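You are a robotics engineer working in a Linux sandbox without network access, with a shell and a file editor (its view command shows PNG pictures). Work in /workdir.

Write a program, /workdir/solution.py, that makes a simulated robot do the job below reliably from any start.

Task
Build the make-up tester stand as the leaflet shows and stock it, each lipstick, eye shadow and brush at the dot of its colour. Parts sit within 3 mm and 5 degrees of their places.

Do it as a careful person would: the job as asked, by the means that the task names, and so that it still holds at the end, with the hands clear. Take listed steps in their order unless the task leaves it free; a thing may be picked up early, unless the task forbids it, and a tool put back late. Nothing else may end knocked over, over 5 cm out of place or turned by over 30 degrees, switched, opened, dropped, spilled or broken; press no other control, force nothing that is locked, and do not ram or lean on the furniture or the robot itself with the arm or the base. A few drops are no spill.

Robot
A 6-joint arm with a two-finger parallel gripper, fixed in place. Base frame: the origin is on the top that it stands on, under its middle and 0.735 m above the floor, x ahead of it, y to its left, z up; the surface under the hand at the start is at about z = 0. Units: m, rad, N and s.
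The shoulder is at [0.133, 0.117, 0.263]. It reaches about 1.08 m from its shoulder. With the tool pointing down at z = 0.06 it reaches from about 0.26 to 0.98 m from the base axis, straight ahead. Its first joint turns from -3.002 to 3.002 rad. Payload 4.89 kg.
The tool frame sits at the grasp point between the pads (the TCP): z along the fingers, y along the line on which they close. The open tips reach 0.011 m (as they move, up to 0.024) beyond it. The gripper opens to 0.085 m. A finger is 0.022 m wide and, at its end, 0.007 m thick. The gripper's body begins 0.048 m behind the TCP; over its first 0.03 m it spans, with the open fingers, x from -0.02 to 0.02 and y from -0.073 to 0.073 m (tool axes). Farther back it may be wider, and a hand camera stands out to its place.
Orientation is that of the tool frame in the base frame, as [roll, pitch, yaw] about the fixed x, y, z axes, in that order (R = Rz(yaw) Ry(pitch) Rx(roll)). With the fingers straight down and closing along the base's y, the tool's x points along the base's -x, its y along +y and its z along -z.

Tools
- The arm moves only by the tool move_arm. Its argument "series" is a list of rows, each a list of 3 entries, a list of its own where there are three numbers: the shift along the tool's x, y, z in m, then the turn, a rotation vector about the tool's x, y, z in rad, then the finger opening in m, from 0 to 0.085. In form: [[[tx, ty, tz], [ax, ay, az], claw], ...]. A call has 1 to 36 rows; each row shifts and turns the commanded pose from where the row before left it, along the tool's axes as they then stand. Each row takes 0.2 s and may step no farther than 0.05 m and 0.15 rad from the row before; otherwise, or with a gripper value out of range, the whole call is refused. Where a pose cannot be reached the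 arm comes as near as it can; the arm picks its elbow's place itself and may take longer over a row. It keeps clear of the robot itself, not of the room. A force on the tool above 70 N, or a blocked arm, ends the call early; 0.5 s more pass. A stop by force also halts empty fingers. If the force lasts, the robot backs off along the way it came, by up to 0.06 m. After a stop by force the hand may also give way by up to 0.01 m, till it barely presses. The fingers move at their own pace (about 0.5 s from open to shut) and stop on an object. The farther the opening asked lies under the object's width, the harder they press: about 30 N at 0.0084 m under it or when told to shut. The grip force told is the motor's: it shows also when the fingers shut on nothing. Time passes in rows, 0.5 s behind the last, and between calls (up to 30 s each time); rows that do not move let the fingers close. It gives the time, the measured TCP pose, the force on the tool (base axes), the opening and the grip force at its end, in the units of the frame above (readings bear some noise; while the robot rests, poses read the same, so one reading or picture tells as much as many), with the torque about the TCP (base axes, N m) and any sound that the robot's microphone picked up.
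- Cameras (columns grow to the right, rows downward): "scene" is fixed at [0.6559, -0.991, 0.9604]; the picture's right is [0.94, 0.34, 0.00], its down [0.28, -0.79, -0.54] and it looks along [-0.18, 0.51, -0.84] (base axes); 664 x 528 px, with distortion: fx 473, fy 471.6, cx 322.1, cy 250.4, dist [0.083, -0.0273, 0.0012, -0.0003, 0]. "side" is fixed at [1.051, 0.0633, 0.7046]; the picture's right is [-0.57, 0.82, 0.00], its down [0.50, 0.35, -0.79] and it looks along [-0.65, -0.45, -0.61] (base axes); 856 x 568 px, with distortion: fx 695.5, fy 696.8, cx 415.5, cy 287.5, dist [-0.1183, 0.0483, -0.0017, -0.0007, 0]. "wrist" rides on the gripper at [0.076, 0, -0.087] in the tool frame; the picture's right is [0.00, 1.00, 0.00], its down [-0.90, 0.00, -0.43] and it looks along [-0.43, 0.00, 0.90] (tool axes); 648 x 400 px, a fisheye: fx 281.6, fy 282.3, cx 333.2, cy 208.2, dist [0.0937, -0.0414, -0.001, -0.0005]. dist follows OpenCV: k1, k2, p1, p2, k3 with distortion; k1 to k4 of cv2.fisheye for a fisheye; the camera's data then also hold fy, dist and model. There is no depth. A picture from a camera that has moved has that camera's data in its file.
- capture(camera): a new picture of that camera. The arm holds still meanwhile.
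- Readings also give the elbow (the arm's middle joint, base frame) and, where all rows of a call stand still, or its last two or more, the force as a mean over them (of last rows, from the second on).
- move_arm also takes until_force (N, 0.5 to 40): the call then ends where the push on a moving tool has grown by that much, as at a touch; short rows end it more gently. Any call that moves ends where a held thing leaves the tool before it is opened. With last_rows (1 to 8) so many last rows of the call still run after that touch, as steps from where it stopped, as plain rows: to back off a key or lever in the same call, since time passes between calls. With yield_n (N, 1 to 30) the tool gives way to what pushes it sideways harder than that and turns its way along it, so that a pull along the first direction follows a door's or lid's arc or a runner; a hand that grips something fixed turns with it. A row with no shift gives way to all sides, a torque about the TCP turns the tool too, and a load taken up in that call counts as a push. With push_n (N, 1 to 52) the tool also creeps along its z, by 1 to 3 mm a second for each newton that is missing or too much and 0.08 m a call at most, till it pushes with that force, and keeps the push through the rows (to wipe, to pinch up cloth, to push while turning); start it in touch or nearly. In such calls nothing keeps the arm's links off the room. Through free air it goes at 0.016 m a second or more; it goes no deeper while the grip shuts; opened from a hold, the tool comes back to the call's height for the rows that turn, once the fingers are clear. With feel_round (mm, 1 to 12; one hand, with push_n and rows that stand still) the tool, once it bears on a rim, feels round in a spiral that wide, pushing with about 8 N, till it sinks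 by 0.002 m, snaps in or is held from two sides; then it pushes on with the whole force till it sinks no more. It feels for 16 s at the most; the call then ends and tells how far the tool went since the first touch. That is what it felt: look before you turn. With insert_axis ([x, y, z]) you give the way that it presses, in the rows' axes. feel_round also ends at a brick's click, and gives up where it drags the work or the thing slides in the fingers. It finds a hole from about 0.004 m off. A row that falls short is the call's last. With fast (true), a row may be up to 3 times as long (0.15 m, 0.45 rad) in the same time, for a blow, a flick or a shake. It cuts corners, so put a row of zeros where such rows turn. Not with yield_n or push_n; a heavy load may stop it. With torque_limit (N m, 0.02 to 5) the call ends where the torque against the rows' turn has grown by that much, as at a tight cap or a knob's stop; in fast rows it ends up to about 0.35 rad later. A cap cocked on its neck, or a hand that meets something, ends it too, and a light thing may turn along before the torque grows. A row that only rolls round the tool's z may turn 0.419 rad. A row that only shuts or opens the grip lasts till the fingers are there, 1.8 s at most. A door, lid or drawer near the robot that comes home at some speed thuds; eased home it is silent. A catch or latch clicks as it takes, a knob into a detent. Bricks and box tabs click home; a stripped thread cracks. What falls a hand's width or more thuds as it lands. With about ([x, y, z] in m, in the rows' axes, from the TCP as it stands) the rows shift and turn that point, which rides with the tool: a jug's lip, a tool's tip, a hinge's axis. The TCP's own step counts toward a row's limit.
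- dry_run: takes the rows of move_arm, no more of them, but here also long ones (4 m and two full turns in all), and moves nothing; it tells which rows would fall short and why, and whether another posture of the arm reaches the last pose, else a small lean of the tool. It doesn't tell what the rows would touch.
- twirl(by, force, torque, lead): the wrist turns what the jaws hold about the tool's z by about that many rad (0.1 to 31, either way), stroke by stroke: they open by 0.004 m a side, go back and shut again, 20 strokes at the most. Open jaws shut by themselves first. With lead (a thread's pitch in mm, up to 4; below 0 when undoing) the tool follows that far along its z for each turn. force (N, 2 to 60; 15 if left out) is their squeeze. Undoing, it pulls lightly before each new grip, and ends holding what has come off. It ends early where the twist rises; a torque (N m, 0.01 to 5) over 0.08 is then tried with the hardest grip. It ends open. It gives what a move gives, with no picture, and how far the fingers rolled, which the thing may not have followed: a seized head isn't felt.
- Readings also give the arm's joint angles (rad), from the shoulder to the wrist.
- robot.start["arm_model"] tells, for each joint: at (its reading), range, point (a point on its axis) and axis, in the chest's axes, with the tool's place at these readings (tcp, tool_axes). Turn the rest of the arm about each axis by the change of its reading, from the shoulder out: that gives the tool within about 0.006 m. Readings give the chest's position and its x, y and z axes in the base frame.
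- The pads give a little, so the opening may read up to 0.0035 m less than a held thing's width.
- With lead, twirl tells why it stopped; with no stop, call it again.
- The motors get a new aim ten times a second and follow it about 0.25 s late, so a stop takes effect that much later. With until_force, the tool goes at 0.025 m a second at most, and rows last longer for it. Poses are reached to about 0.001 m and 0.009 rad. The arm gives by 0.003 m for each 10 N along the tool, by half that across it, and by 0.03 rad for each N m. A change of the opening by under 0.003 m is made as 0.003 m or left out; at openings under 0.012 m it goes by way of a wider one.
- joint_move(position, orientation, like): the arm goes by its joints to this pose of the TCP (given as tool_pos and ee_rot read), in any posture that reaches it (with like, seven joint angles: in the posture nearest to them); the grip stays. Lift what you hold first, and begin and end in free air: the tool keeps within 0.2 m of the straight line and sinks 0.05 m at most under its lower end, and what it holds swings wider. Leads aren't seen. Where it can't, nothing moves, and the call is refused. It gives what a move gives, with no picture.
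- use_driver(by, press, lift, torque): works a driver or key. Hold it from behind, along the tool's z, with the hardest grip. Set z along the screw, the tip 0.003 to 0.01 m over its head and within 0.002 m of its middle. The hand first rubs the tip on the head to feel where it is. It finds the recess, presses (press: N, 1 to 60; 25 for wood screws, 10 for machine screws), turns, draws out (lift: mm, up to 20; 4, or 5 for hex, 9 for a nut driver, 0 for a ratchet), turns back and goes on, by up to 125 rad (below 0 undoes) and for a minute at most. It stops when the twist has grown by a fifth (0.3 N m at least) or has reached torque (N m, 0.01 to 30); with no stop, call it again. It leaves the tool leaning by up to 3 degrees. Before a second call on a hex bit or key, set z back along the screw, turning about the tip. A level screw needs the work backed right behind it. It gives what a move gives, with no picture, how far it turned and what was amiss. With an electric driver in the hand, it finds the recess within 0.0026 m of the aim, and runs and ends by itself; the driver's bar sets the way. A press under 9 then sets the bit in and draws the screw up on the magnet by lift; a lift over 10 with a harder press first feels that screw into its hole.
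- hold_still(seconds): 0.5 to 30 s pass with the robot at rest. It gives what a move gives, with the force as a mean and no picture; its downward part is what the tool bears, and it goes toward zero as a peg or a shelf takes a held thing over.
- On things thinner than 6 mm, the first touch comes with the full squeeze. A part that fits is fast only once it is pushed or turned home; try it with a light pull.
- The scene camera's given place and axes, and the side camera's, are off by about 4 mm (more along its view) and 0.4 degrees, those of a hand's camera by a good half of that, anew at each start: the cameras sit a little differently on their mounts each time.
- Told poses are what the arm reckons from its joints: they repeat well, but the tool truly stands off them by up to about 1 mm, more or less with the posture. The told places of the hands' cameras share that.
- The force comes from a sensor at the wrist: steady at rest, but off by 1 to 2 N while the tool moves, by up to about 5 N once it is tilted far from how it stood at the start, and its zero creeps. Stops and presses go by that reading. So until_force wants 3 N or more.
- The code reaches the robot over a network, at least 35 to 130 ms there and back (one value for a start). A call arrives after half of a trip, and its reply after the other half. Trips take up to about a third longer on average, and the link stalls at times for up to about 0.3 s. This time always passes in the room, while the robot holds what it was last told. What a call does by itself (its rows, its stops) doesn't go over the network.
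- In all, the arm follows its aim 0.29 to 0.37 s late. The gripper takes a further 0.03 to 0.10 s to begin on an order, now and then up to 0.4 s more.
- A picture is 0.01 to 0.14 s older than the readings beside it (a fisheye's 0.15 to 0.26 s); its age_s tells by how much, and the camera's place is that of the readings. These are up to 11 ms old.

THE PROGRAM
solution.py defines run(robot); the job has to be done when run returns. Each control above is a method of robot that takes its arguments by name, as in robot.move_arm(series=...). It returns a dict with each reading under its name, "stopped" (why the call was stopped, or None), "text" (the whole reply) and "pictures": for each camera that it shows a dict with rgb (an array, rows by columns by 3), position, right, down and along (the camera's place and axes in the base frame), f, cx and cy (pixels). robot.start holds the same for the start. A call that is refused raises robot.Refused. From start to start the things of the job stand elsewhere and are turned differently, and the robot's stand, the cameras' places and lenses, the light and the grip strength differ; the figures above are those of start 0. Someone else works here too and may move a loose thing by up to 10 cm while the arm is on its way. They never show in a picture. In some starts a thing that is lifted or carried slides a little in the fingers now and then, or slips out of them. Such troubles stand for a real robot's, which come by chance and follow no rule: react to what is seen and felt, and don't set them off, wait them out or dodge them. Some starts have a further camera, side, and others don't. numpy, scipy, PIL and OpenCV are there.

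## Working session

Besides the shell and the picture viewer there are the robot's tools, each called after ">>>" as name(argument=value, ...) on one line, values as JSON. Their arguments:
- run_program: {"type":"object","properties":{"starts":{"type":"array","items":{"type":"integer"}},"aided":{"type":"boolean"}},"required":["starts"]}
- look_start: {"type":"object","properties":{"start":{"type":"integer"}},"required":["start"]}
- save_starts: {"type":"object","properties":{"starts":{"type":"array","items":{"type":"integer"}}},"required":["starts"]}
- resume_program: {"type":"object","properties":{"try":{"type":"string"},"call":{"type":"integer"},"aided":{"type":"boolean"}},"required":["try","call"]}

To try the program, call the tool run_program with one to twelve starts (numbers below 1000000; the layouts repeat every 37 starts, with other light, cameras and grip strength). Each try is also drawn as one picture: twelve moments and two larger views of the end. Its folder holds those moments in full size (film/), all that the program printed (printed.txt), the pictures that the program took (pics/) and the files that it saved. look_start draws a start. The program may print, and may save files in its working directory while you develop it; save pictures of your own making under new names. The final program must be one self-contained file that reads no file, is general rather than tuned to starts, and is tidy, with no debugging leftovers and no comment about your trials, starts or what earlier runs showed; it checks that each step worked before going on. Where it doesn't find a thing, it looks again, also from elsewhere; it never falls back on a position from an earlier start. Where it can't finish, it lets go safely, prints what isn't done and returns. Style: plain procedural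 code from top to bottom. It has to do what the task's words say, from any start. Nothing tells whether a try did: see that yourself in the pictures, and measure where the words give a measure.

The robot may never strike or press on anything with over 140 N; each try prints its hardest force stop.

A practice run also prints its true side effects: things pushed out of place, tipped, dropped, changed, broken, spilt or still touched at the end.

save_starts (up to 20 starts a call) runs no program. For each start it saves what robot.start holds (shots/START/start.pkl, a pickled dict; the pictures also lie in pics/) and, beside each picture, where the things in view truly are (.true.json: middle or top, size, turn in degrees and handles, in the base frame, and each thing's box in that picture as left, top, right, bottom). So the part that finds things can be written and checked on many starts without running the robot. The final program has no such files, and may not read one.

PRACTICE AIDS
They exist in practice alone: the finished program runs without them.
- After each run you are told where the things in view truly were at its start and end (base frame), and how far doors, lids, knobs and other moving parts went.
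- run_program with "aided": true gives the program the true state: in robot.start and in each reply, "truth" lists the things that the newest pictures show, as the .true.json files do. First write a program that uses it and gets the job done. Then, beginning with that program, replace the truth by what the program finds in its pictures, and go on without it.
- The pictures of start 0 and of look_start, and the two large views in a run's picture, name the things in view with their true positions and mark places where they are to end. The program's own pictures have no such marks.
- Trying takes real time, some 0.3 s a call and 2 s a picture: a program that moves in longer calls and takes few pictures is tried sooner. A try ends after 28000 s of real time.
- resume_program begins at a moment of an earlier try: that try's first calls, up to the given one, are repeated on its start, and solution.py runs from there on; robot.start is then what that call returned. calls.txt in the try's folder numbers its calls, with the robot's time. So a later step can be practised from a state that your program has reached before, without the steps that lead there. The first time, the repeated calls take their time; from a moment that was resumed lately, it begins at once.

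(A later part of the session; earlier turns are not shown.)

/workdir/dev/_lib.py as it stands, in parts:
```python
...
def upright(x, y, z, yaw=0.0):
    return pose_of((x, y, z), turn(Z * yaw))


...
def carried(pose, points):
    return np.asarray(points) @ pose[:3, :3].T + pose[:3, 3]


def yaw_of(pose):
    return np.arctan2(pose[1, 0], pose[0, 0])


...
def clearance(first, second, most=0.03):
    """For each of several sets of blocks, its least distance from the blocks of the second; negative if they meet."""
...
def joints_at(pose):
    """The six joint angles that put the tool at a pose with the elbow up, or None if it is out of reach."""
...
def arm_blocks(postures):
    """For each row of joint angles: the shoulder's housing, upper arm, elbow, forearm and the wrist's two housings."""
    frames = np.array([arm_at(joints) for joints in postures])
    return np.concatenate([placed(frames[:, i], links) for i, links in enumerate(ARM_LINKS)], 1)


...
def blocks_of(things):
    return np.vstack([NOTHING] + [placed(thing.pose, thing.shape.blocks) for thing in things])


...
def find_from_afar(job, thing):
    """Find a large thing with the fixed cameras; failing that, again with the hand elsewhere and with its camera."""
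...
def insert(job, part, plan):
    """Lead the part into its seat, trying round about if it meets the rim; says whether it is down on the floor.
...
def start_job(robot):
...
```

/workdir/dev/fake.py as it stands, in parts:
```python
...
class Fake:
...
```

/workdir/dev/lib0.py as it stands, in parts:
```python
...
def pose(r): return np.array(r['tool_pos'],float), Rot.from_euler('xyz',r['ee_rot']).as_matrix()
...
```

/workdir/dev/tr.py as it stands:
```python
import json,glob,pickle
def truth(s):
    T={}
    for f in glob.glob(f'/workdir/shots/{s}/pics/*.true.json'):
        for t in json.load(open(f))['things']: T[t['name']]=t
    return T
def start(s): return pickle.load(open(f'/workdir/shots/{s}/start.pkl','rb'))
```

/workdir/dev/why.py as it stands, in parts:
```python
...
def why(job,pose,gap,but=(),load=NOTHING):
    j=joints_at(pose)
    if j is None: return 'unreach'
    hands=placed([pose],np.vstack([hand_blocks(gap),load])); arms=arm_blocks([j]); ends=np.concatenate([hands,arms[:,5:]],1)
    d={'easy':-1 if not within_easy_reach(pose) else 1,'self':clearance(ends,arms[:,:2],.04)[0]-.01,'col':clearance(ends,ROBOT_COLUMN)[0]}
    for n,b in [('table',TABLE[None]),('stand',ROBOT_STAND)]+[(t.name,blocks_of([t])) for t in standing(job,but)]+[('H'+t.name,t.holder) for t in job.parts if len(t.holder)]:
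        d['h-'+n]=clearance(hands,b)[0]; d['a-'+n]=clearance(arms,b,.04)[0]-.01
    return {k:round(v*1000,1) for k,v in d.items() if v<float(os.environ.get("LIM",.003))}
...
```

View /workdir/v/a.png

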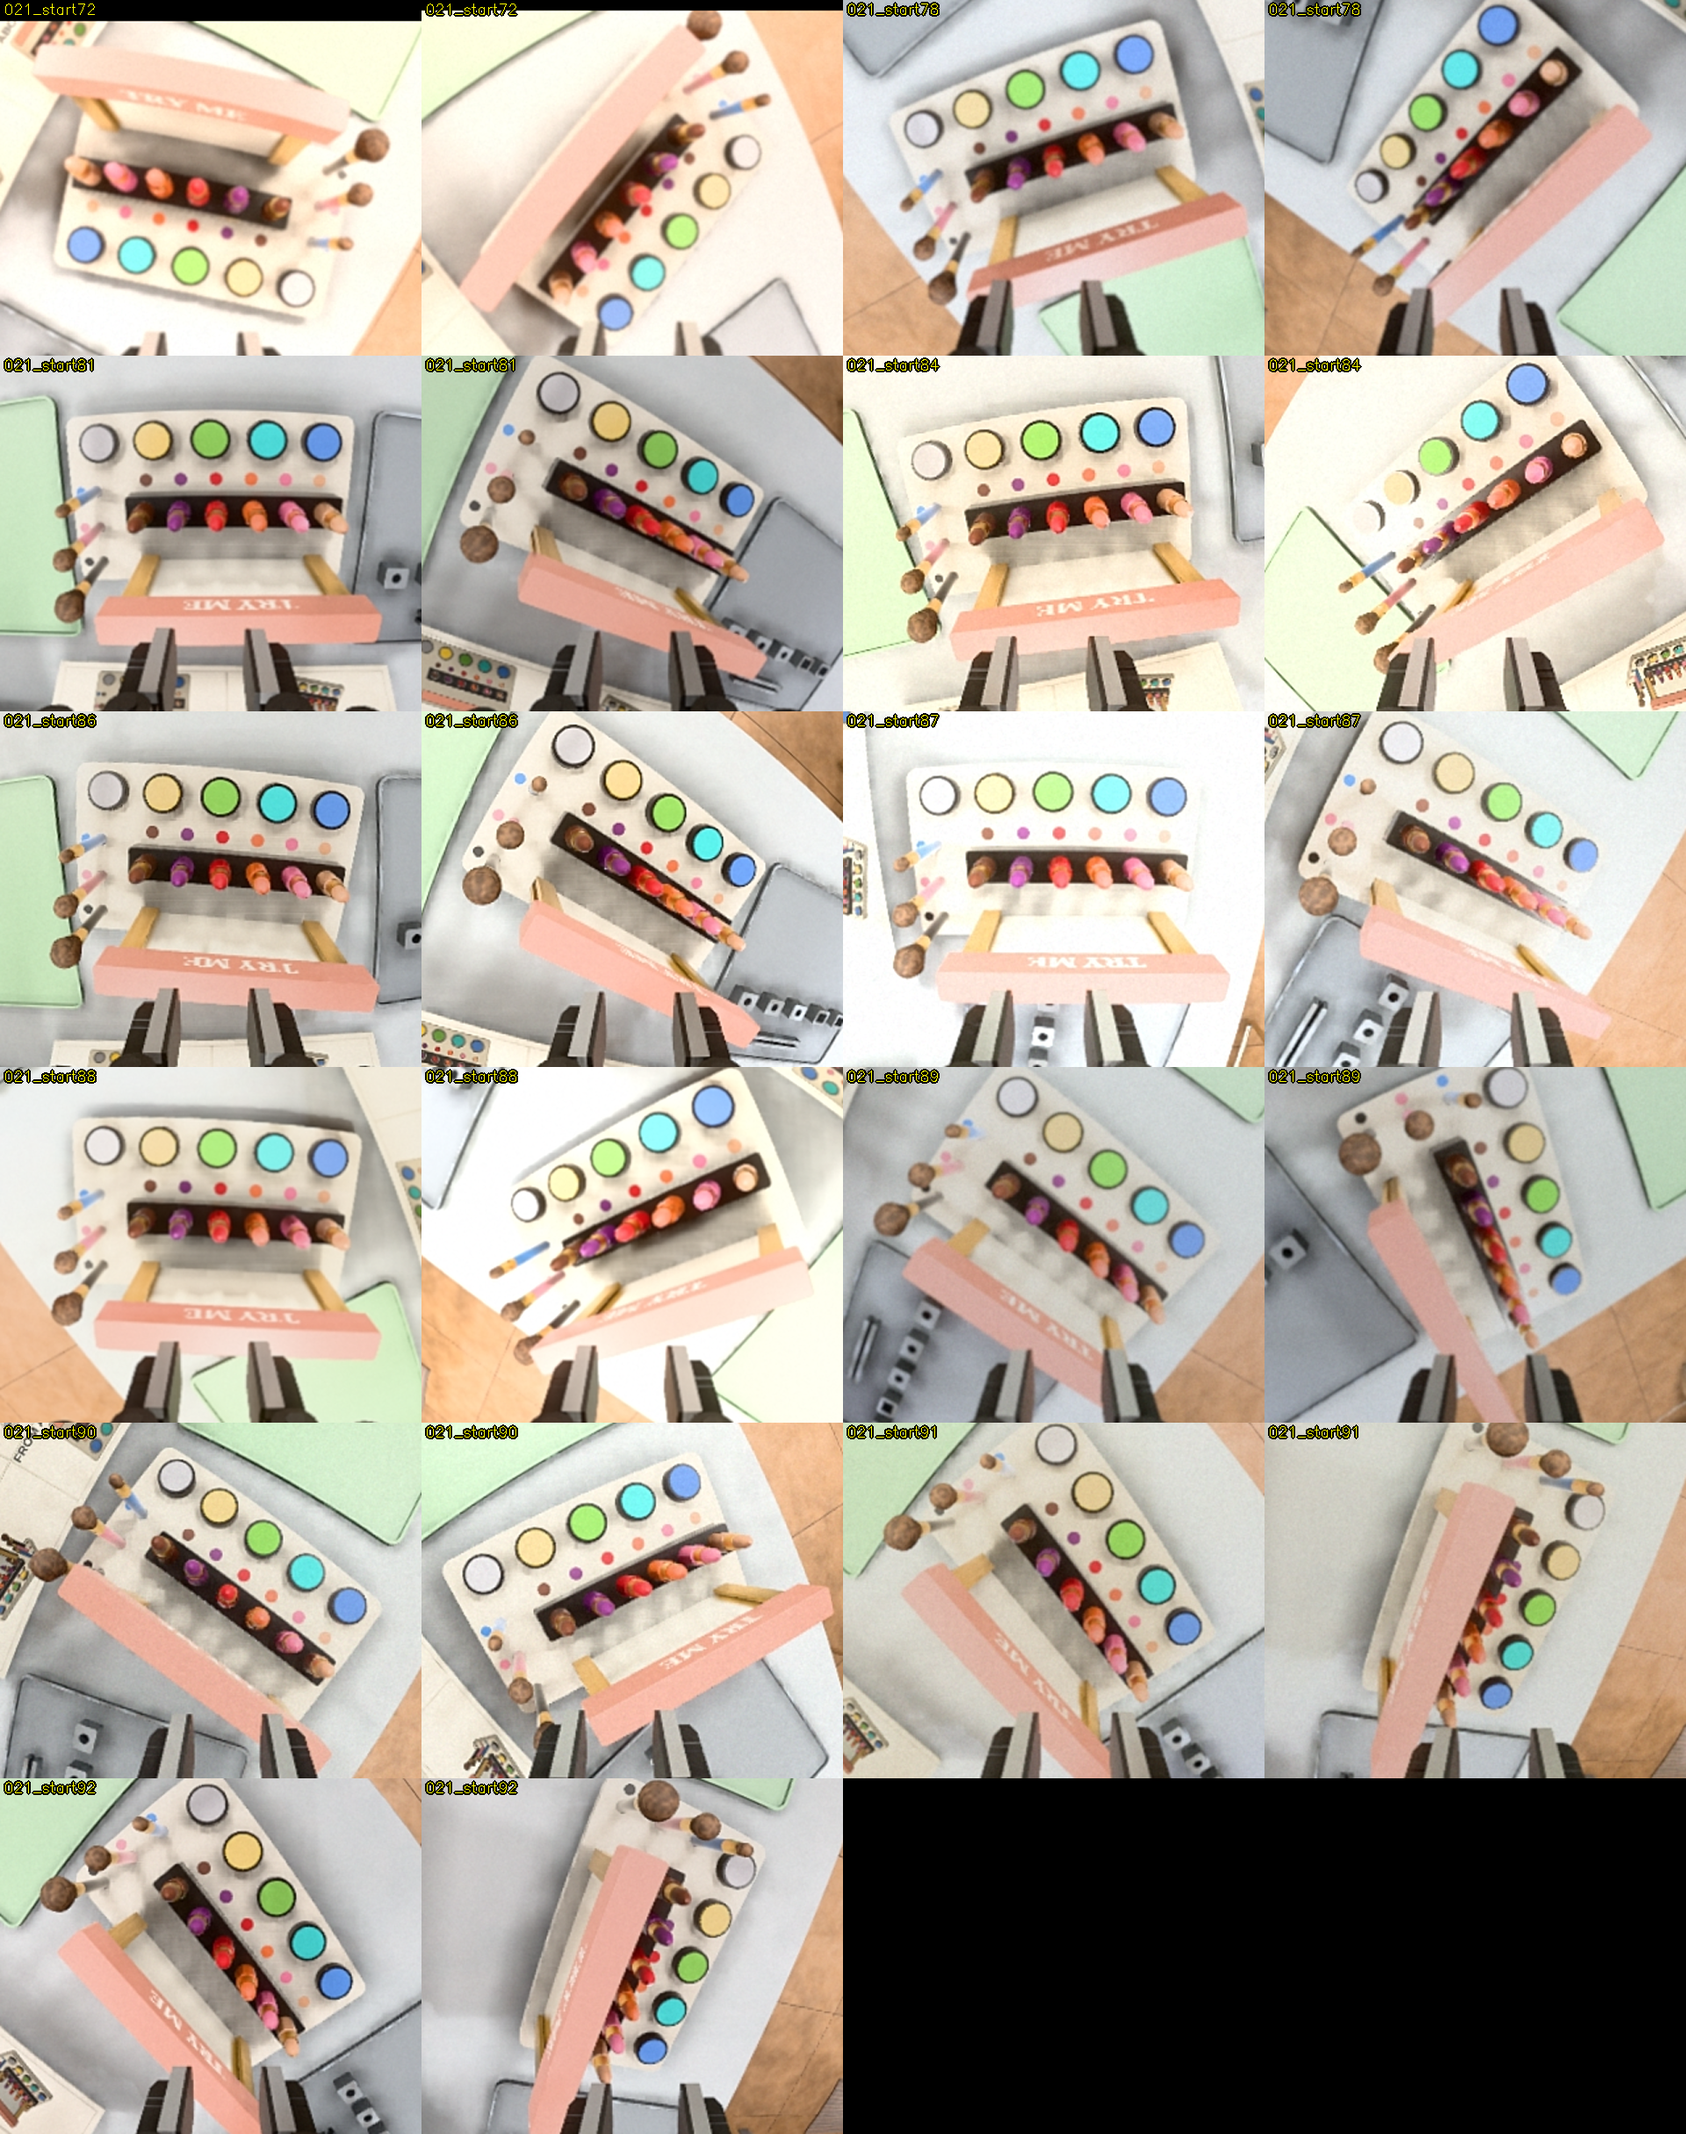

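>>> save_starts(starts=[85])

```text
shots/85: start.pkl, pics/000_scene.true.json, pics/000_wrist.true.json, pics/000_side.true.json
```

```bash
cd /workdir; cat dev/fake.py; cat dev/why.py; head -5 runs/021_start85/calls.txt; cat dev/ps.py
```

```text
# kinematic stand-in for smoke tests: wrist pictures are warped from the scene picture onto the table plane
from dbg import *
import time
class Fake:
    class Refused(Exception): pass
    def __init__(s,n,L):
        s.L=L; s.start=start(n); s.H=L['hand_pose'](s.start); s.t=0; s.gap=0.085
        s.cam=L['inverse'](s.H)@L['make_view'](s.start['pictures']['wrist']).told; s.scene=L['make_view'](s.start['pictures']['scene'])
    def move_arm(s,series,**k):
        from scipy.spatial.transform import Rotation as R
        assert 1<=len(series)<=36
        for a,b,g in series:
            assert np.linalg.norm(a)<=0.05 and np.linalg.norm(b)<=0.15
            s.H=s.H@s.L['pose_of'](a,s.L['turn'](b)); s.t+=0.2; s.gap=max(g,0.002)
        return dict(t=s.t,tool_pos=s.H[:3,3].tolist(),ee_rot=R.from_matrix(s.H[:3,:3]).as_euler('xyz').tolist(),stopped=None,finger_gap=s.gap,wrist_force=[0,0,0],text='')
    def capture(s,camera):
        p=dict(s.start['pictures'][camera])
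        if camera=='wrist':
            C=s.H@s.cam; p.update(position=C[:3,3],right=C[:3,0],down=C[:3,1],along=C[:3,2]); v=s.L['make_view'](p)
            h,w=v.image.shape[:2]; px=np.stack(np.meshgrid(np.arange(w),np.arange(h)),-1).reshape(-1,2)
            r=s.L['rays'](v,px); P=C[:3,3]+r*((0.02-C[2,3])/np.minimum(r[:,2:],-1e-3))
            p['rgb']=s.L['sample'](s.scene.image,s.L['project'](s.scene,P)).reshape(h,w,3)
        return {'pictures':{camera:p}}
if __name__=='__main__':
    os.chdir('/tmp'); L={'__name__':'x'}; exec(compile(open('/workdir/solution.py').read(),'/workdir/solution.py','exec'),L)
    os.chdir('/tmp'); t0=time.time(); L['run'](Fake(int(sys.argv[1]),L)); print('cpu',time.time()-t0)
from data import *
def why(job,pose,gap,but=(),load=NOTHING):
    j=joints_at(pose)
    if j is None: return 'unreach'
    hands=placed([pose],np.vstack([hand_blocks(gap),load])); arms=arm_blocks([j]); ends=np.concatenate([hands,arms[:,5:]],1)
    d={'easy':-1 if not within_easy_reach(pose) else 1,'self':clearance(ends,arms[:,:2],.04)[0]-.01,'col':clearance(ends,ROBOT_COLUMN)[0]}
    for n,b in [('table',TABLE[None]),('stand',ROBOT_STAND)]+[(t.name,blocks_of([t])) for t in standing(job,but)]+[('H'+t.name,t.holder) for t in job.parts if len(t.holder)]:
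        d['h-'+n]=clearance(hands,b)[0]; d['a-'+n]=clearance(arms,b,.04)[0]-.01
    return {k:round(v*1000,1) for k,v in d.items() if v<float(os.environ.get("LIM",.003))}
def state(run,name,i=-1):
    job,D,V=load(run); e=D['log'][i]
    for t in job.things: t.pose=e['poses'][t.name]; t.last=t.pose; t.done=t.name in e['done'] and t.name!=name
    for t in job.parts: t.holder=e['holders'][t.name]
    job.hand=e['hand']; t=[x for x in job.things if x.name==name][0]
    if t.pose is None: t.pose=[x['poses'][name] for x in D['log'] if x['poses'][name] is not None][-1]
    return job,t
if __name__=='__main__':
    job,t=state(sys.argv[1],sys.argv[2],int(sys.argv[3])); seen=set()
    for cost,tool,w in grips(t):
        tilt=round(np.degrees(np.arctan2(tool[0,2],-tool[2,2])))
        if tilt in seen or not 0<=tilt<=45: continue
        seen.add(tilt)
        for nm,p in(('take',t.pose),('put',seat_of(job,t))): print(tilt,nm,[why(job,p@l@tool,w+.006,[t]) for l in likenesses(t)])
1 0.1 s capture
2 0.2 s capture
3 0.8 s capture
4 0.9 s capture
5 13.4 s capture
# offline planning check on all layouts with true poses
from why import *
import multiprocessing as mp
def setup(s,seed=0):
    rng=np.random.default_rng(s*100+seed); job=start_job(Fake(s,L)); T=truth(s); c=lambda t:np.array(t.get('middle') or t.get('centre'))
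    yaw=lambda t:np.radians(t.get('yaw',t.get('turn',0)))
    f=f'/tmp/leaf{s}.pkl'
    if not os.path.exists(f): find_from_afar(job,job.leaflet); pickle.dump(job.leaflet.pose,open(f,'wb'))
    job.leaflet.pose=pickle.load(open(f,'rb'))
    job.table=upright(*job.leaflet.pose[:2,3],0,yaw_of(job.leaflet.pose))
    b=T['tester stand base']; settle(job,job.base,upright(*c(b)[:2],0,yaw(b)))
    B=np.array([c(T[n+' brush']) for n in('eye','bronzer','blush')]); u=unit((B[2]-B[0])*(1,1,0)); ry=np.arctan2(u[1],u[0]); fr=upright(*B[1,:2],.004,ry)
    for t in job.parts:
        n={'riser':'lipstick riser'}.get(t.name,t.name)
        if n in T:
            m=c(T[n]); p=upright(*m[:2],max(0,m[2]-t.points[:,2].max()/2),yaw(T[n]) if t.period else 0)
            if t.kind=='lipstick' and m[2]<.02: p=upright(m[0]-.035,m[1],0,0)@t.rests[1]
        else: p=fr@upright(*np.array({'left post':(-105,0),'right post':(-155,0),'mirror':(-49.5,58),'header':(-54,-63)}[n])*MM,0)
        if seed: p=shifted(p,rng.normal(0,.001,3)*(1,1,.5))
        if seed and t.kind=='mirror': p=p@pose_of(axes=turn(X*rng.uniform(-.03,.03)))
        settle(job,t,p)
    J=float(os.environ.get('JIT',0))
    for _ in range(50 if J else 0):
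        # the robot stands elsewhere relative to the table
        M=upright(*rng.normal(0,J,2),0,rng.normal(0,J*2.5))
        if clearance(placed([M],np.vstack([blocks_of(job.things[1:]),placed(fr,[block((-190,90),(-135,100),(0,60))])])),ROBOT_STAND)[0]>.004 and clearance(placed([M],blocks_of([job.leaflet])),ROBOT_STAND)[0]>-.004:
            for t in job.things: t.last=None; settle(job,t,M@t.pose)
            job.table=M@job.table; break
    if in_shoulders_way(job,job.leaflet.pose):
        p=place_aside(job,[])
        if p is not None:
            pl=plan_carry(job,job.leaflet,p,0); job.gap=.03
            if pl is None: print(s,'NO leaflet plan')
            elif route(job,job.hand,backed(job.leaflet.pose@pl.tool,.06)) is None: print(s,'no leaflet way')
            job.leaflet.pose=p
    return job
def step(job,t):
    plan=plan_carry(job,t,seat_of(job,t),depth_of(t))
    if plan is None: return 'NOPLAN'
    start=backed(t.pose@plan.tool,stand_off(t,np.eye(4),plan.tool)); job.gap=max(plan.opening,.05); msg=''
    if side_view(job,start,middle_of(t)) is None: msg+='noside '
    job.gap=plan.opening
    if not travel(job,start): return 'NOWAY-take'
    g=t.pose@plan.tool; move(job,[g,shifted(g,Z*GRIPS[t.kind][3]*MM)],gap=plan.width-.009); job.load,job.hold=t,inverse(plan.tool)
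    seat=seat_of(job,t)@plan.spin
    L['holds']=lambda job:True
    if not carry_over(job,seat,depth_of(t)): job.load=None; return 'NOWAY-put'
    if height_over(job,seat)<depth_of(t)+.03: msg+='low '
    move(job,[held_over(job,seat,0)]); t.done=True; let_go(job,plan.release)
    if side_view(job,job.hand,middle_of(t)) is None: msg+='noside2 '
    return msg+(f'{plan.cost:.1f}' if plan.cost>2 else '')
def one(s):
    t0=time.time(); L['snapshot']=lambda job:True; job=setup(s,int(os.environ.get('SEED',0))); out=[]
    def P():
        for k in dict.fromkeys(t.kind for t in job.parts):
            g=[t for t in job.parts if t.kind==k]
            yield from best_order(job,g) if k in os.environ.get('KINDS',k) else g
    for t in P():
        if t.kind not in os.environ.get('KINDS',t.kind): r='skip'
        else:
            r=step(job,t)
            if r: out.append(t.name+':'+r)
        if not t.done: t.done=True; settle(job,t,seat_of(job,t)); job.hand=job.robot.H=hand_pose(job.robot.start)
    return s,round(time.time()-t0),out
if __name__=='__main__':
    for s,t,o in mp.Pool(2).imap(one,[int(a) for a in sys.argv[1:]] or range(37)):
        if o: print(s,f'{t}s',*o,flush=True)
```

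View /workdir/runs/021_start85/pics/000_scene.png

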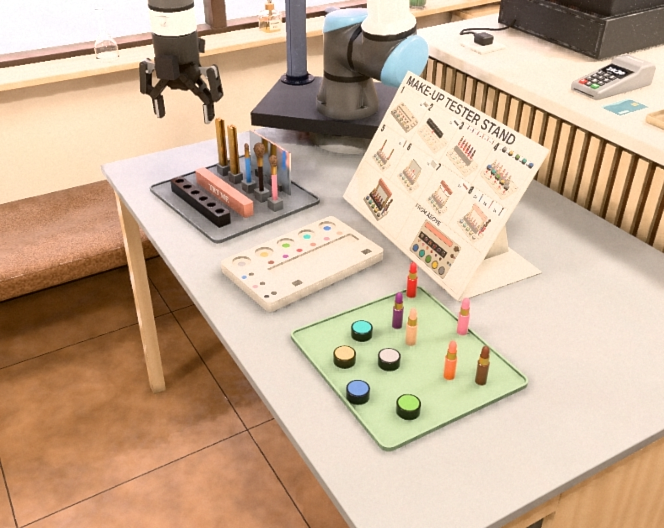

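```bash
cd /workdir/dev; cat > /tmp/s2.py <<'E'
import sys; sys.path.insert(0,'/workdir/dev')
from why import *
job=start_job(Fake(85,L)); find_from_afar(job,job.leaflet); job.table=upright(*job.leaflet.pose[:2,3],0,yaw_of(job.leaflet.pose)); find_from_afar(job,job.base)
pickle.dump((job.leaflet.pose,job.base.pose),open('/tmp/l85.pkl','wb'))
print(job.leaflet.pose.round(3), joints_at(job.hand).round(2), job.hand[:3,3])
print(why(job,job.hand,.085))
LB=blocks_of([job.leaflet])
for sw in np.arange(-1.6,1.1,.1):
    a=arm_blocks([(sw,l,1.9,1.5,1.57,0) for l in (-.3,0,.3,.6)])
    print(round(sw,1),[(clearance(a[:,k:k+1],LB,.1)*1000).round(0).tolist() for k in (0,1)])
print(carried(job.leaflet.pose,[(-.21,0,.305),(.21,0,.305)]))
for s in (11,48):
  try:
    j=start_job(Fake(s,L)); find_from_afar(j,j.leaflet); print(s,j.leaflet.pose[:3,3],j.hand[:3,3])
  except Exception as e: print(e)
E
python3 /tmp/s2.py; grep -h " leaflet \[" ../runs/0[12]*/notes.txt | grep -v sight | head -40
```

```text
[[ 0.731 -0.591 -0.341  0.486]
 [ 0.683  0.632  0.366  0.192]
 [-0.    -0.501  0.866  0.004]
 [ 0.     0.     0.     1.   ]] [-0.61  0.15  1.87  2.02  1.57 -0.61] [ 0.5586 -0.1862  0.2714]
{'a-leaflet': np.float64(-6.0)}
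-1.6 [[87.0, 87.0, 87.0, 87.0], [100.0, 100.0, 100.0, 100.0]]
-1.5 [[70.0, 70.0, 70.0, 70.0], [93.0, 94.0, 100.0, 100.0]]
-1.4 [[51.0, 51.0, 51.0, 51.0], [81.0, 81.0, 88.0, 96.0]]
-1.3 [[32.0, 32.0, 32.0, 32.0], [70.0, 70.0, 75.0, 83.0]]
-1.2 [[12.0, 12.0, 12.0, 12.0], [60.0, 59.0, 64.0, 69.0]]
-1.1 [[3.0, 3.0, 3.0, 3.0], [52.0, 50.0, 54.0, 57.0]]
-1.0 [[7.0, 7.0, 7.0, 7.0], [46.0, 44.0, 45.0, 46.0]]
-0.9 [[10.0, 10.0, 10.0, 10.0], [43.0, 42.0, 42.0, 42.0]]
-0.8 [[11.0, 11.0, 11.0, 11.0], [42.0, 42.0, 42.0, 42.0]]
-0.7 [[7.0, 6.0, 7.0, 7.0], [43.0, 43.0, 43.0, 42.0]]
-0.6 [[3.0, 3.0, 4.0, 3.0], [49.0, 48.0, 47.0, 44.0]]
-0.5 [[5.0, 5.0, 5.0, 5.0], [57.0, 55.0, 53.0, 48.0]]
-0.4 [[26.0, 26.0, 26.0, 26.0], [67.0, 65.0, 61.0, 53.0]]
-0.3 [[47.0, 47.0, 47.0, 47.0], [79.0, 76.0, 71.0, 59.0]]
-0.2 [[67.0, 67.0, 67.0, 67.0], [91.0, 89.0, 82.0, 66.0]]
-0.1 [[85.0, 85.0, 85.0, 85.0], [100.0, 100.0, 94.0, 75.0]]
0.0 [[100.0, 100.0, 100.0, 100.0], [100.0, 100.0, 100.0, 85.0]]
0.1 [[100.0, 100.0, 100.0, 100.0], [100.0, 100.0, 100.0, 96.0]]
0.2 [[100.0, 100.0, 100.0, 100.0], [100.0, 100.0, 100.0, 100.0]]
0.3 [[100.0, 100.0, 100.0, 100.0], [100.0, 100.0, 100.0, 100.0]]
0.4 [[100.0, 100.0, 100.0, 100.0], [100.0, 100.0, 100.0, 100.0]]
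0.5 [[100.0, 100.0, 100.0, 100.0], [100.0, 100.0, 100.0, 100.0]]
0.6 [[100.0, 100.0, 100.0, 100.0], [100.0, 100.0, 100.0, 100.0]]
0.7 [[100.0, 100.0, 100.0, 100.0], [100.0, 100.0, 100.0, 100.0]]
0.8 [[100.0, 100.0, 100.0, 100.0], [100.0, 100.0, 100.0, 100.0]]
0.9 [[100.0, 100.0, 100.0, 100.0], [100.0, 100.0, 100.0, 100.0]]
1.0 [[100.0, 100.0, 100.0, 100.0], [100.0, 100.0, 100.0, 100.0]]
[[0.22838506 0.16060183 0.267997  ]
 [0.53531123 0.44730077 0.26778856]]
11 [0.48628384 0.19701628 0.00894669] [0.6075 0.0141 0.3392]
[Errno 2] No such file or directory: '/workdir/shots/48/start.pkl'
  36.5 leaflet [0.4326, -0.1979, 0.002] [0.5187, -0.1484, 0.0045]
  61.7 leaflet [0.3844, 0.123, 0.002] [0.4475, 0.27, 0.0024]
  34.9 leaflet [0.445, 0.1628, 0.002] [0.4781, 0.2342, -0.0013]
  38.7 leaflet [0.3945, 0.1213, 0.002] [0.4579, 0.2496, 0.003]
  54.8 leaflet [0.4035, 0.1249, 0.002] [0.4471, 0.2721, 0.0043]
   9.4 leaflet [0.5137, -0.1995, 0.0074] [0.512, -0.1953, 0.0042]
  48.4 leaflet [0.402, 0.112, 0.0093] [0.4621, 0.266, -0.002]
  37.5 leaflet [0.4039, 0.1314, 0.0066] [0.453, 0.268, 0.0029]
  36.3 leaflet [0.4849, -0.193, 0.0092] [0.5193, -0.1809, -0.0008]
  37.2 leaflet [0.4189, -0.2033, 0.0077] [0.5232, -0.146, 0.0011]
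   8.0 leaflet [0.5137, -0.1995, 0.0074] [0.5127, -0.1952, 0.005]
  44.0 leaflet [0.402, 0.112, 0.0093] [0.4536, 0.2576, -0.002]
  32.8 leaflet [0.4849, -0.193, 0.0092] [0.5266, -0.178, -0.0008]
  32.7 leaflet [0.4188, -0.2033, 0.0077] [0.5229, -0.1468, 0.001]
   7.4 leaflet [0.5137, -0.1995, 0.0074] [0.5122, -0.1954, 0.0045]
  15.1 leaflet [0.39, 0.1239, -0.0036] [0.391, 0.1011, -0.0025]
   9.8 leaflet [0.3882, 0.1018, 0.0062] [0.3898, 0.1023, 0.0047]
   6.0 leaflet [0.4091, 0.1281, 0.0007] [0.4106, 0.1226, -0.0009]
  38.1 leaflet [0.39, 0.1239, -0.0036] [0.451, 0.2707, 0.0045]
  37.7 leaflet [0.3882, 0.1018, 0.0062] [0.4491, 0.2682, 0.0035]
  35.5 leaflet [0.4091, 0.1281, 0.0007] [0.4612, 0.2697, -0.0007]
  34.4 leaflet [0.4698, 0.1739, 0.0079] [0.4768, 0.2738, 0.0036]
  43.2 leaflet [0.4169, 0.1254, -0.0018] [0.388, 0.2949, 0.0063]
  61.2 leaflet [0.4964, 0.2056, 0.0013] [0.4944, 0.2224, 0.0032]
  37.4 leaflet [0.4393, 0.1643, 0.0087] [0.4678, 0.2641, -0.0003]
  33.2 leaflet [0.4952, 0.1811, 0.002] [0.4911, 0.2379, 0.0033]
  39.2 leaflet [0.4013, 0.1041, -0.0021] [0.4577, 0.2653, 0.0024]
  40.3 leaflet [0.3971, 0.1053, 0.0054] [0.449, 0.2686, 0.0036]
  38.5 leaflet [0.3998, 0.1183, 0.008] [0.443, 0.2944, -0.0021]
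  37.2 leaflet [0.4169, 0.1255, -0.0019] [0.3932, 0.294, -0.0014]
  60.8 leaflet [0.4964, 0.2057, 0.0011] [0.5038, 0.2266, 0.001]
  37.8 leaflet [0.3998, 0.1183, 0.008] [0.4415, 0.2939, 0.0031]
  38.2 leaflet [0.3804, 0.0992, 0.0055] [0.4446, 0.2974, 0.0033]
  32.8 leaflet [0.4617, 0.1701, 0.0061] [0.4827, 0.2383, 0.0041]
   9.4 leaflet [0.5176, -0.1976, 0.0046] [0.5172, -0.1965, 0.0026]
  54.9 leaflet [0.4078, 0.118, 0.0096] [0.4573, 0.2457, 0.0043]
  36.6 leaflet [0.4133, 0.1251, 0.0095] [0.4515, 0.2722, -0.0013]
  39.8 leaflet [0.4274, 0.1448, 0.0053] [0.4612, 0.2549, 0.0061]
   0.0 leaflet [0.486, 0.1923, 0.0038] [0.486, 0.1923, 0.0039]
  32.9 leaflet [0.4875, -0.1962, 0.0024] [0.5179, -0.1769, -0.0023]
```

```bash
cd /workdir/dev; python3 - <<'E'
from tr import *
import numpy as np
fam={}
for s in range(37):
    T=truth(s); r=T['lipstick riser']['centre']
    fam[s]='A' if r[1]<-.6 else 'C' if r[0]<.2 else 'B'
print({k:[s for s in fam if fam[s]==k] for k in 'ABC'})
for k in 'ABC': print(k,[round(start(s)['joint angles'][0],2) for s in fam if fam[s]==k])
BC=[s for s in range(100,400) if fam[s%37]!='A']; print(BC[:100])
E
du -sh ../shots; df -h /workdir | tail -1
```

```text
{'A': [0, 1, 2, 4, 7, 8, 12, 14, 16, 22, 23, 25, 26, 31, 32, 35], 'B': [3, 6, 9, 10, 11, 17, 18, 19, 20, 21, 24, 27, 28, 29, 30, 33, 34, 36], 'C': [5, 13, 15]}
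A [-0.56, -0.47, -1.13, -1.64, -0.51, -1.23, -0.95, -0.81, -1.75, -0.99, -1.03, -1.97, -0.67, -1.31, -1.32, -1.89]
B [0.28, 0.08, 0.06, 0.07, -0.22, 0.07, 0.46, 0.65, 0.62, 0.19, 0.07, 0.48, 0.07, 0.19, 0.08, 0.38, 0.1, 0.55]
C [-1.73, -0.47, -0.53]
[101, 102, 103, 104, 107, 108, 110, 114, 116, 117, 120, 121, 122, 124, 126, 128, 129, 130, 131, 132, 135, 138, 139, 140, 141, 144, 145, 147, 151, 153, 154, 157, 158, 159, 161, 163, 165, 166, 167, 168, 169, 172, 175, 176, 177, 178, 181, 182, 184, 188, 190, 191, 194, 195, 196, 198, 200, 202, 203, 204, 205, 206, 209, 212, 213, 214, 215, 218, 219, 221, 225, 227, 228, 231, 232, 233, 235, 237, 239, 240, 241, 242, 243, 246, 249, 250, 251, 252, 255, 256, 258, 262, 264, 265, 268, 269, 270, 272, 274, 276]
181M	../shots
/dev/vda        252G  6.8G   75G   9% /
```

```bash
cd /workdir; ls; cat src/g_plan.py
```

```text
dev
pics
runs
shots
solution.py
src
start0
v


# ------------------------------------------------------------------ keeping clear

ACROSS, AHEAD = pose_of(axes=turn(-X * np.pi / 2)), pose_of(axes=turn(Y * np.pi / 2))
TABLE = block(4000, 4000, (-100, 0))
ROBOT_STAND = np.array([block((-125, 155), (-215, 135), (50, 104)), rod(220, (0, 60)),
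                        block((-110, -40), (-200, -130), (100, 1200), 35)])
ROBOT_COLUMN = placed(upright(*SHOULDER[:2], 0), [rod(155, (100, 335))])
ARM_LINKS = [np.vstack([placed(ACROSS, [rod(126, (40, 220))]), block(104, (86, 190), (0, 425), 52)]),
             np.vstack([placed(ACROSS, [rod(126, (-60, 205))]), rod(96, (0, 392))]),
             np.vstack([placed(ACROSS, [rod(92, (-190, 0))]), placed(AHEAD, [rod(92, (-60, 100))])])]


def arm_blocks(postures):
    """For each row of joint angles: the shoulder's housing, upper arm, elbow, forearm and the wrist's two housings."""
    frames = np.array([arm_at(joints) for joints in postures])
    return np.concatenate([placed(frames[:, i], links) for i, links in enumerate(ARM_LINKS)], 1)


def standing(job, but=()):
    """The things whose places are known, without the one in the hand."""
    return [t for t in job.things if t.pose is not None and t is not job.load and not any(t is b for b in but)]


def blocks_of(things):
    return np.vstack([NOTHING] + [placed(thing.pose, thing.shape.blocks) for thing in things])


def obstacles(job, but=()):
    return np.vstack([TABLE, ROBOT_STAND, blocks_of(standing(job, but))] + [part.holder for part in job.parts])


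def room(poses, gap, world, load=NOTHING):
    """The clearance of arm, hand and load (blocks in the tool's frame) at each pose; -1 where it is out of reach."""
    joints = [joints_at(pose) for pose in poses]
    reached = [i for i, angles in enumerate(joints) if angles is not None]
    result = np.full(len(poses), -1.0)
    if reached:
        hands = placed([poses[i] for i in reached], np.vstack([hand_blocks(gap), load]))
        arms = arm_blocks([joints[i] for i in reached])
        ends = np.concatenate([hands, arms[:, 5:]], 1)
        result[reached] = np.min([clearance(hands, world), clearance(arms, world, 0.04) - 0.01,
                                  clearance(ends, arms[:, :2], 0.04) - 0.01, clearance(ends, ROBOT_COLUMN)], 0)
    return result


# ------------------------------------------------------------------ ways through the room

def raised(pose, rise):
    """A pose this much higher, moved towards or away from the robot as far as the arm needs."""
    out = unit((pose[:3, 3] - SHOULDER) * (1, 1, 0))
    choices = (shifted(pose, Z * rise + out * d) for d in (0, -0.015, 0.015, -0.03, 0.03, -0.06, 0.06, -0.1))
    return next((choice for choice in choices if within_easy_reach(choice)), None) if rise else pose


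def lowest(job, pose):
    """The height of the lowest point of the fingers and their load."""
    return bottom_of(placed(pose, np.vstack([hand_blocks(job.gap)[:2], load_blocks(job)])))


def swept(a, b):
    """The poses from a to b with all joints turning evenly."""
    first, last = joints_at(a), joints_at(b)
    count = int(max(np.abs((last - first) * (1, 1, 1, 0.5, 0.5, 0.5)).max() / 0.06, apart(a, b)[0] / 0.035)) + 1
    return [arm_at(first + (last - first) * i / count)[3] for i in range(count + 1)]


def is_clear(way, gap, world, load, margin):
    """Whether the straight lines through some poses keep a margin; where it is tight they are tried in small steps."""
    free = room(way, gap, world, load)
    if free.min() <= margin:
        return False
    steps = []
    for a, b, least in zip(way, way[1:], np.minimum(free[:-1], free[1:])):
        stride = np.dot(apart(a, b), (1, 0.15))
        count = int(stride / max(0.004, 2 * (least - margin))) + 1
        steps += [between(a, b, i / count) for i in range(1, count)]
    return not steps or room(steps, gap, world, load).min() > margin


def ways_up(job, pose, height, world, load):
    """The clear ways from a pose to where the fingers and their load are this high, the most direct ones first."""
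    out, back = unit((pose[:3, 3] - SHOULDER) * (1, 1, 0)), -pose[:3, 2]
    free, side = room([pose], job.gap, world, load)[0], np.cross(Z, out)
    asides = [0 * Z, 0.03 * back, 0.03 * out, 0.06 * back, 0.06 * out] + [d * side for d in (0.04, -0.04, 0.15, -0.15)]
    margins = sorted({min(margin, free - 0.001) for margin in (0.006, 0.002)}, reverse=True)
    for least, aside, spread in product(margins, asides, (0, 0.08)):
        corner = shifted(pose, aside)
        top = raised(shifted(corner, out * spread), max(1e-4, height - lowest(job, corner)))
        if top is not None and room([top], job.gap, world, load)[0] > 0.005:
            way = [pose] + line(pose, corner, 0.02) + line(corner, top, 0.02)
            if free == -1 or is_clear(way, job.gap, world, load, least):
                yield [corner, top]


def route(job, start, goal):
    """A clear way between two poses: straight if they are close, else up, across and down. None if there is none."""
    world, load = obstacles(job), load_blocks(job)
    ends = room([start, goal], job.gap, world, load)
    if ends[1] < 0:
        return None
    if ends[0] > 0 and length(start[:2, 3] - goal[:2, 3]) < 0.09 and apart(start, goal)[1] < 0.6:
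        if is_clear(swept(start, goal), job.gap, world, load, np.clip(0.7 * ends.min(), 0.003, 0.015)):
            return swept(start, goal)[1:]
    slid = np.vstack([load, placed(pose_of(Z * 0.022), load)])
    heights = (0.16 if job.load is None else 0.095) + np.array([0, 0.03, 0.06, 0.1, 0.15, 0.21])
    demands = (1, 0.012, slid), (1, 0.006, slid), (3, 0.006, load), (4, 0.001, load)
    for (count, margin, carried_blocks), height in product(demands, heights):
        ups, downs = (list(islice(ways_up(job, end, height, world, load), count)) for end in (start, goal))
        for up, down in product(ups, downs):
            across = swept(up[1], down[1])
            if is_clear(across, job.gap, world, carried_blocks, margin):
                return up + across + [down[0], goal]
    return None


def travel(job, goal):
    """Take the hand to a pose by a clear way; says whether it got there."""
    for _ in range(2):
        way = route(job, job.hand, goal) if job.load is None or holds(job) else None
        if way is None or move(job, way, rest=5):
            return False
        distance, angle = apart(job.hand, goal)
        if distance < 0.004 and angle < 0.03:
            return True
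    return False


def effort(a, b):
    """A measure of the joints' work between two poses."""
    first, last = joints_at(a), joints_at(b)
    return 0 if first is None else np.abs((last - first) * (1, 1, 1, 0.5, 0.5, 0.5)).max()


def keeps_to_table(job, pose):
    """Whether the hand stays out of the unknown room behind the leaflet."""
    return carried(inverse(job.table) @ pose, [0 * Z, job.camera[:3, 3], -HAND_LENGTH * Z])[:, 1].max() < 0.22


def view_from_above(job, point, distance, others=(), heading=None, side=Z):
    """A new picture of a point from about this distance and side, from elsewhere than the other views; or None."""
    sight, poses, costs = turn(-Y * 0.2)[:, 2], [], []
    for lean in np.vstack([0 * Z, circle(6) * 0.3, circle(6) * 0.6, circle(10) * 0.9]):
        for yaw in np.arange(12) * np.pi / 6:
            axes = turn(lean) @ turn(Z * yaw) @ DOWN
            eye = point - distance * axes @ sight
            pose = pose_of(eye - axes @ job.camera[:3, 3], axes)
            spread = min([angle_between(eye - point, view.pose[:3, 3] - point) for view in others], default=1)
            is_free = lowest(job, pose) > 0.3 * distance and keeps_to_table(job, pose)
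            if spread > 0.33 and is_free and within_easy_reach(pose):
                poses.append(pose)
                costs.append(effort(job.hand, pose) + 3 * angle_between(eye - point, side) + length(lean)
                             + (0 if heading is None else 2 * abs(wrapped(yaw_of(pose) - heading))))
    free = room(poses, job.gap, obstacles(job), load_blocks(job))
    for i in [i for i in np.argsort(costs) if free[i] > 0.016][:5]:
        if travel(job, poses[i]):
            return snapshot(job)
        if job.reading["stopped"]:
            break
    return None


def views_of(job, point, distance, count=2):
    views = []
    for _ in range(count):
        view = view_from_above(job, np.asarray(point, float), distance, views)
        views += [view] * (view is not None)
    return views
```

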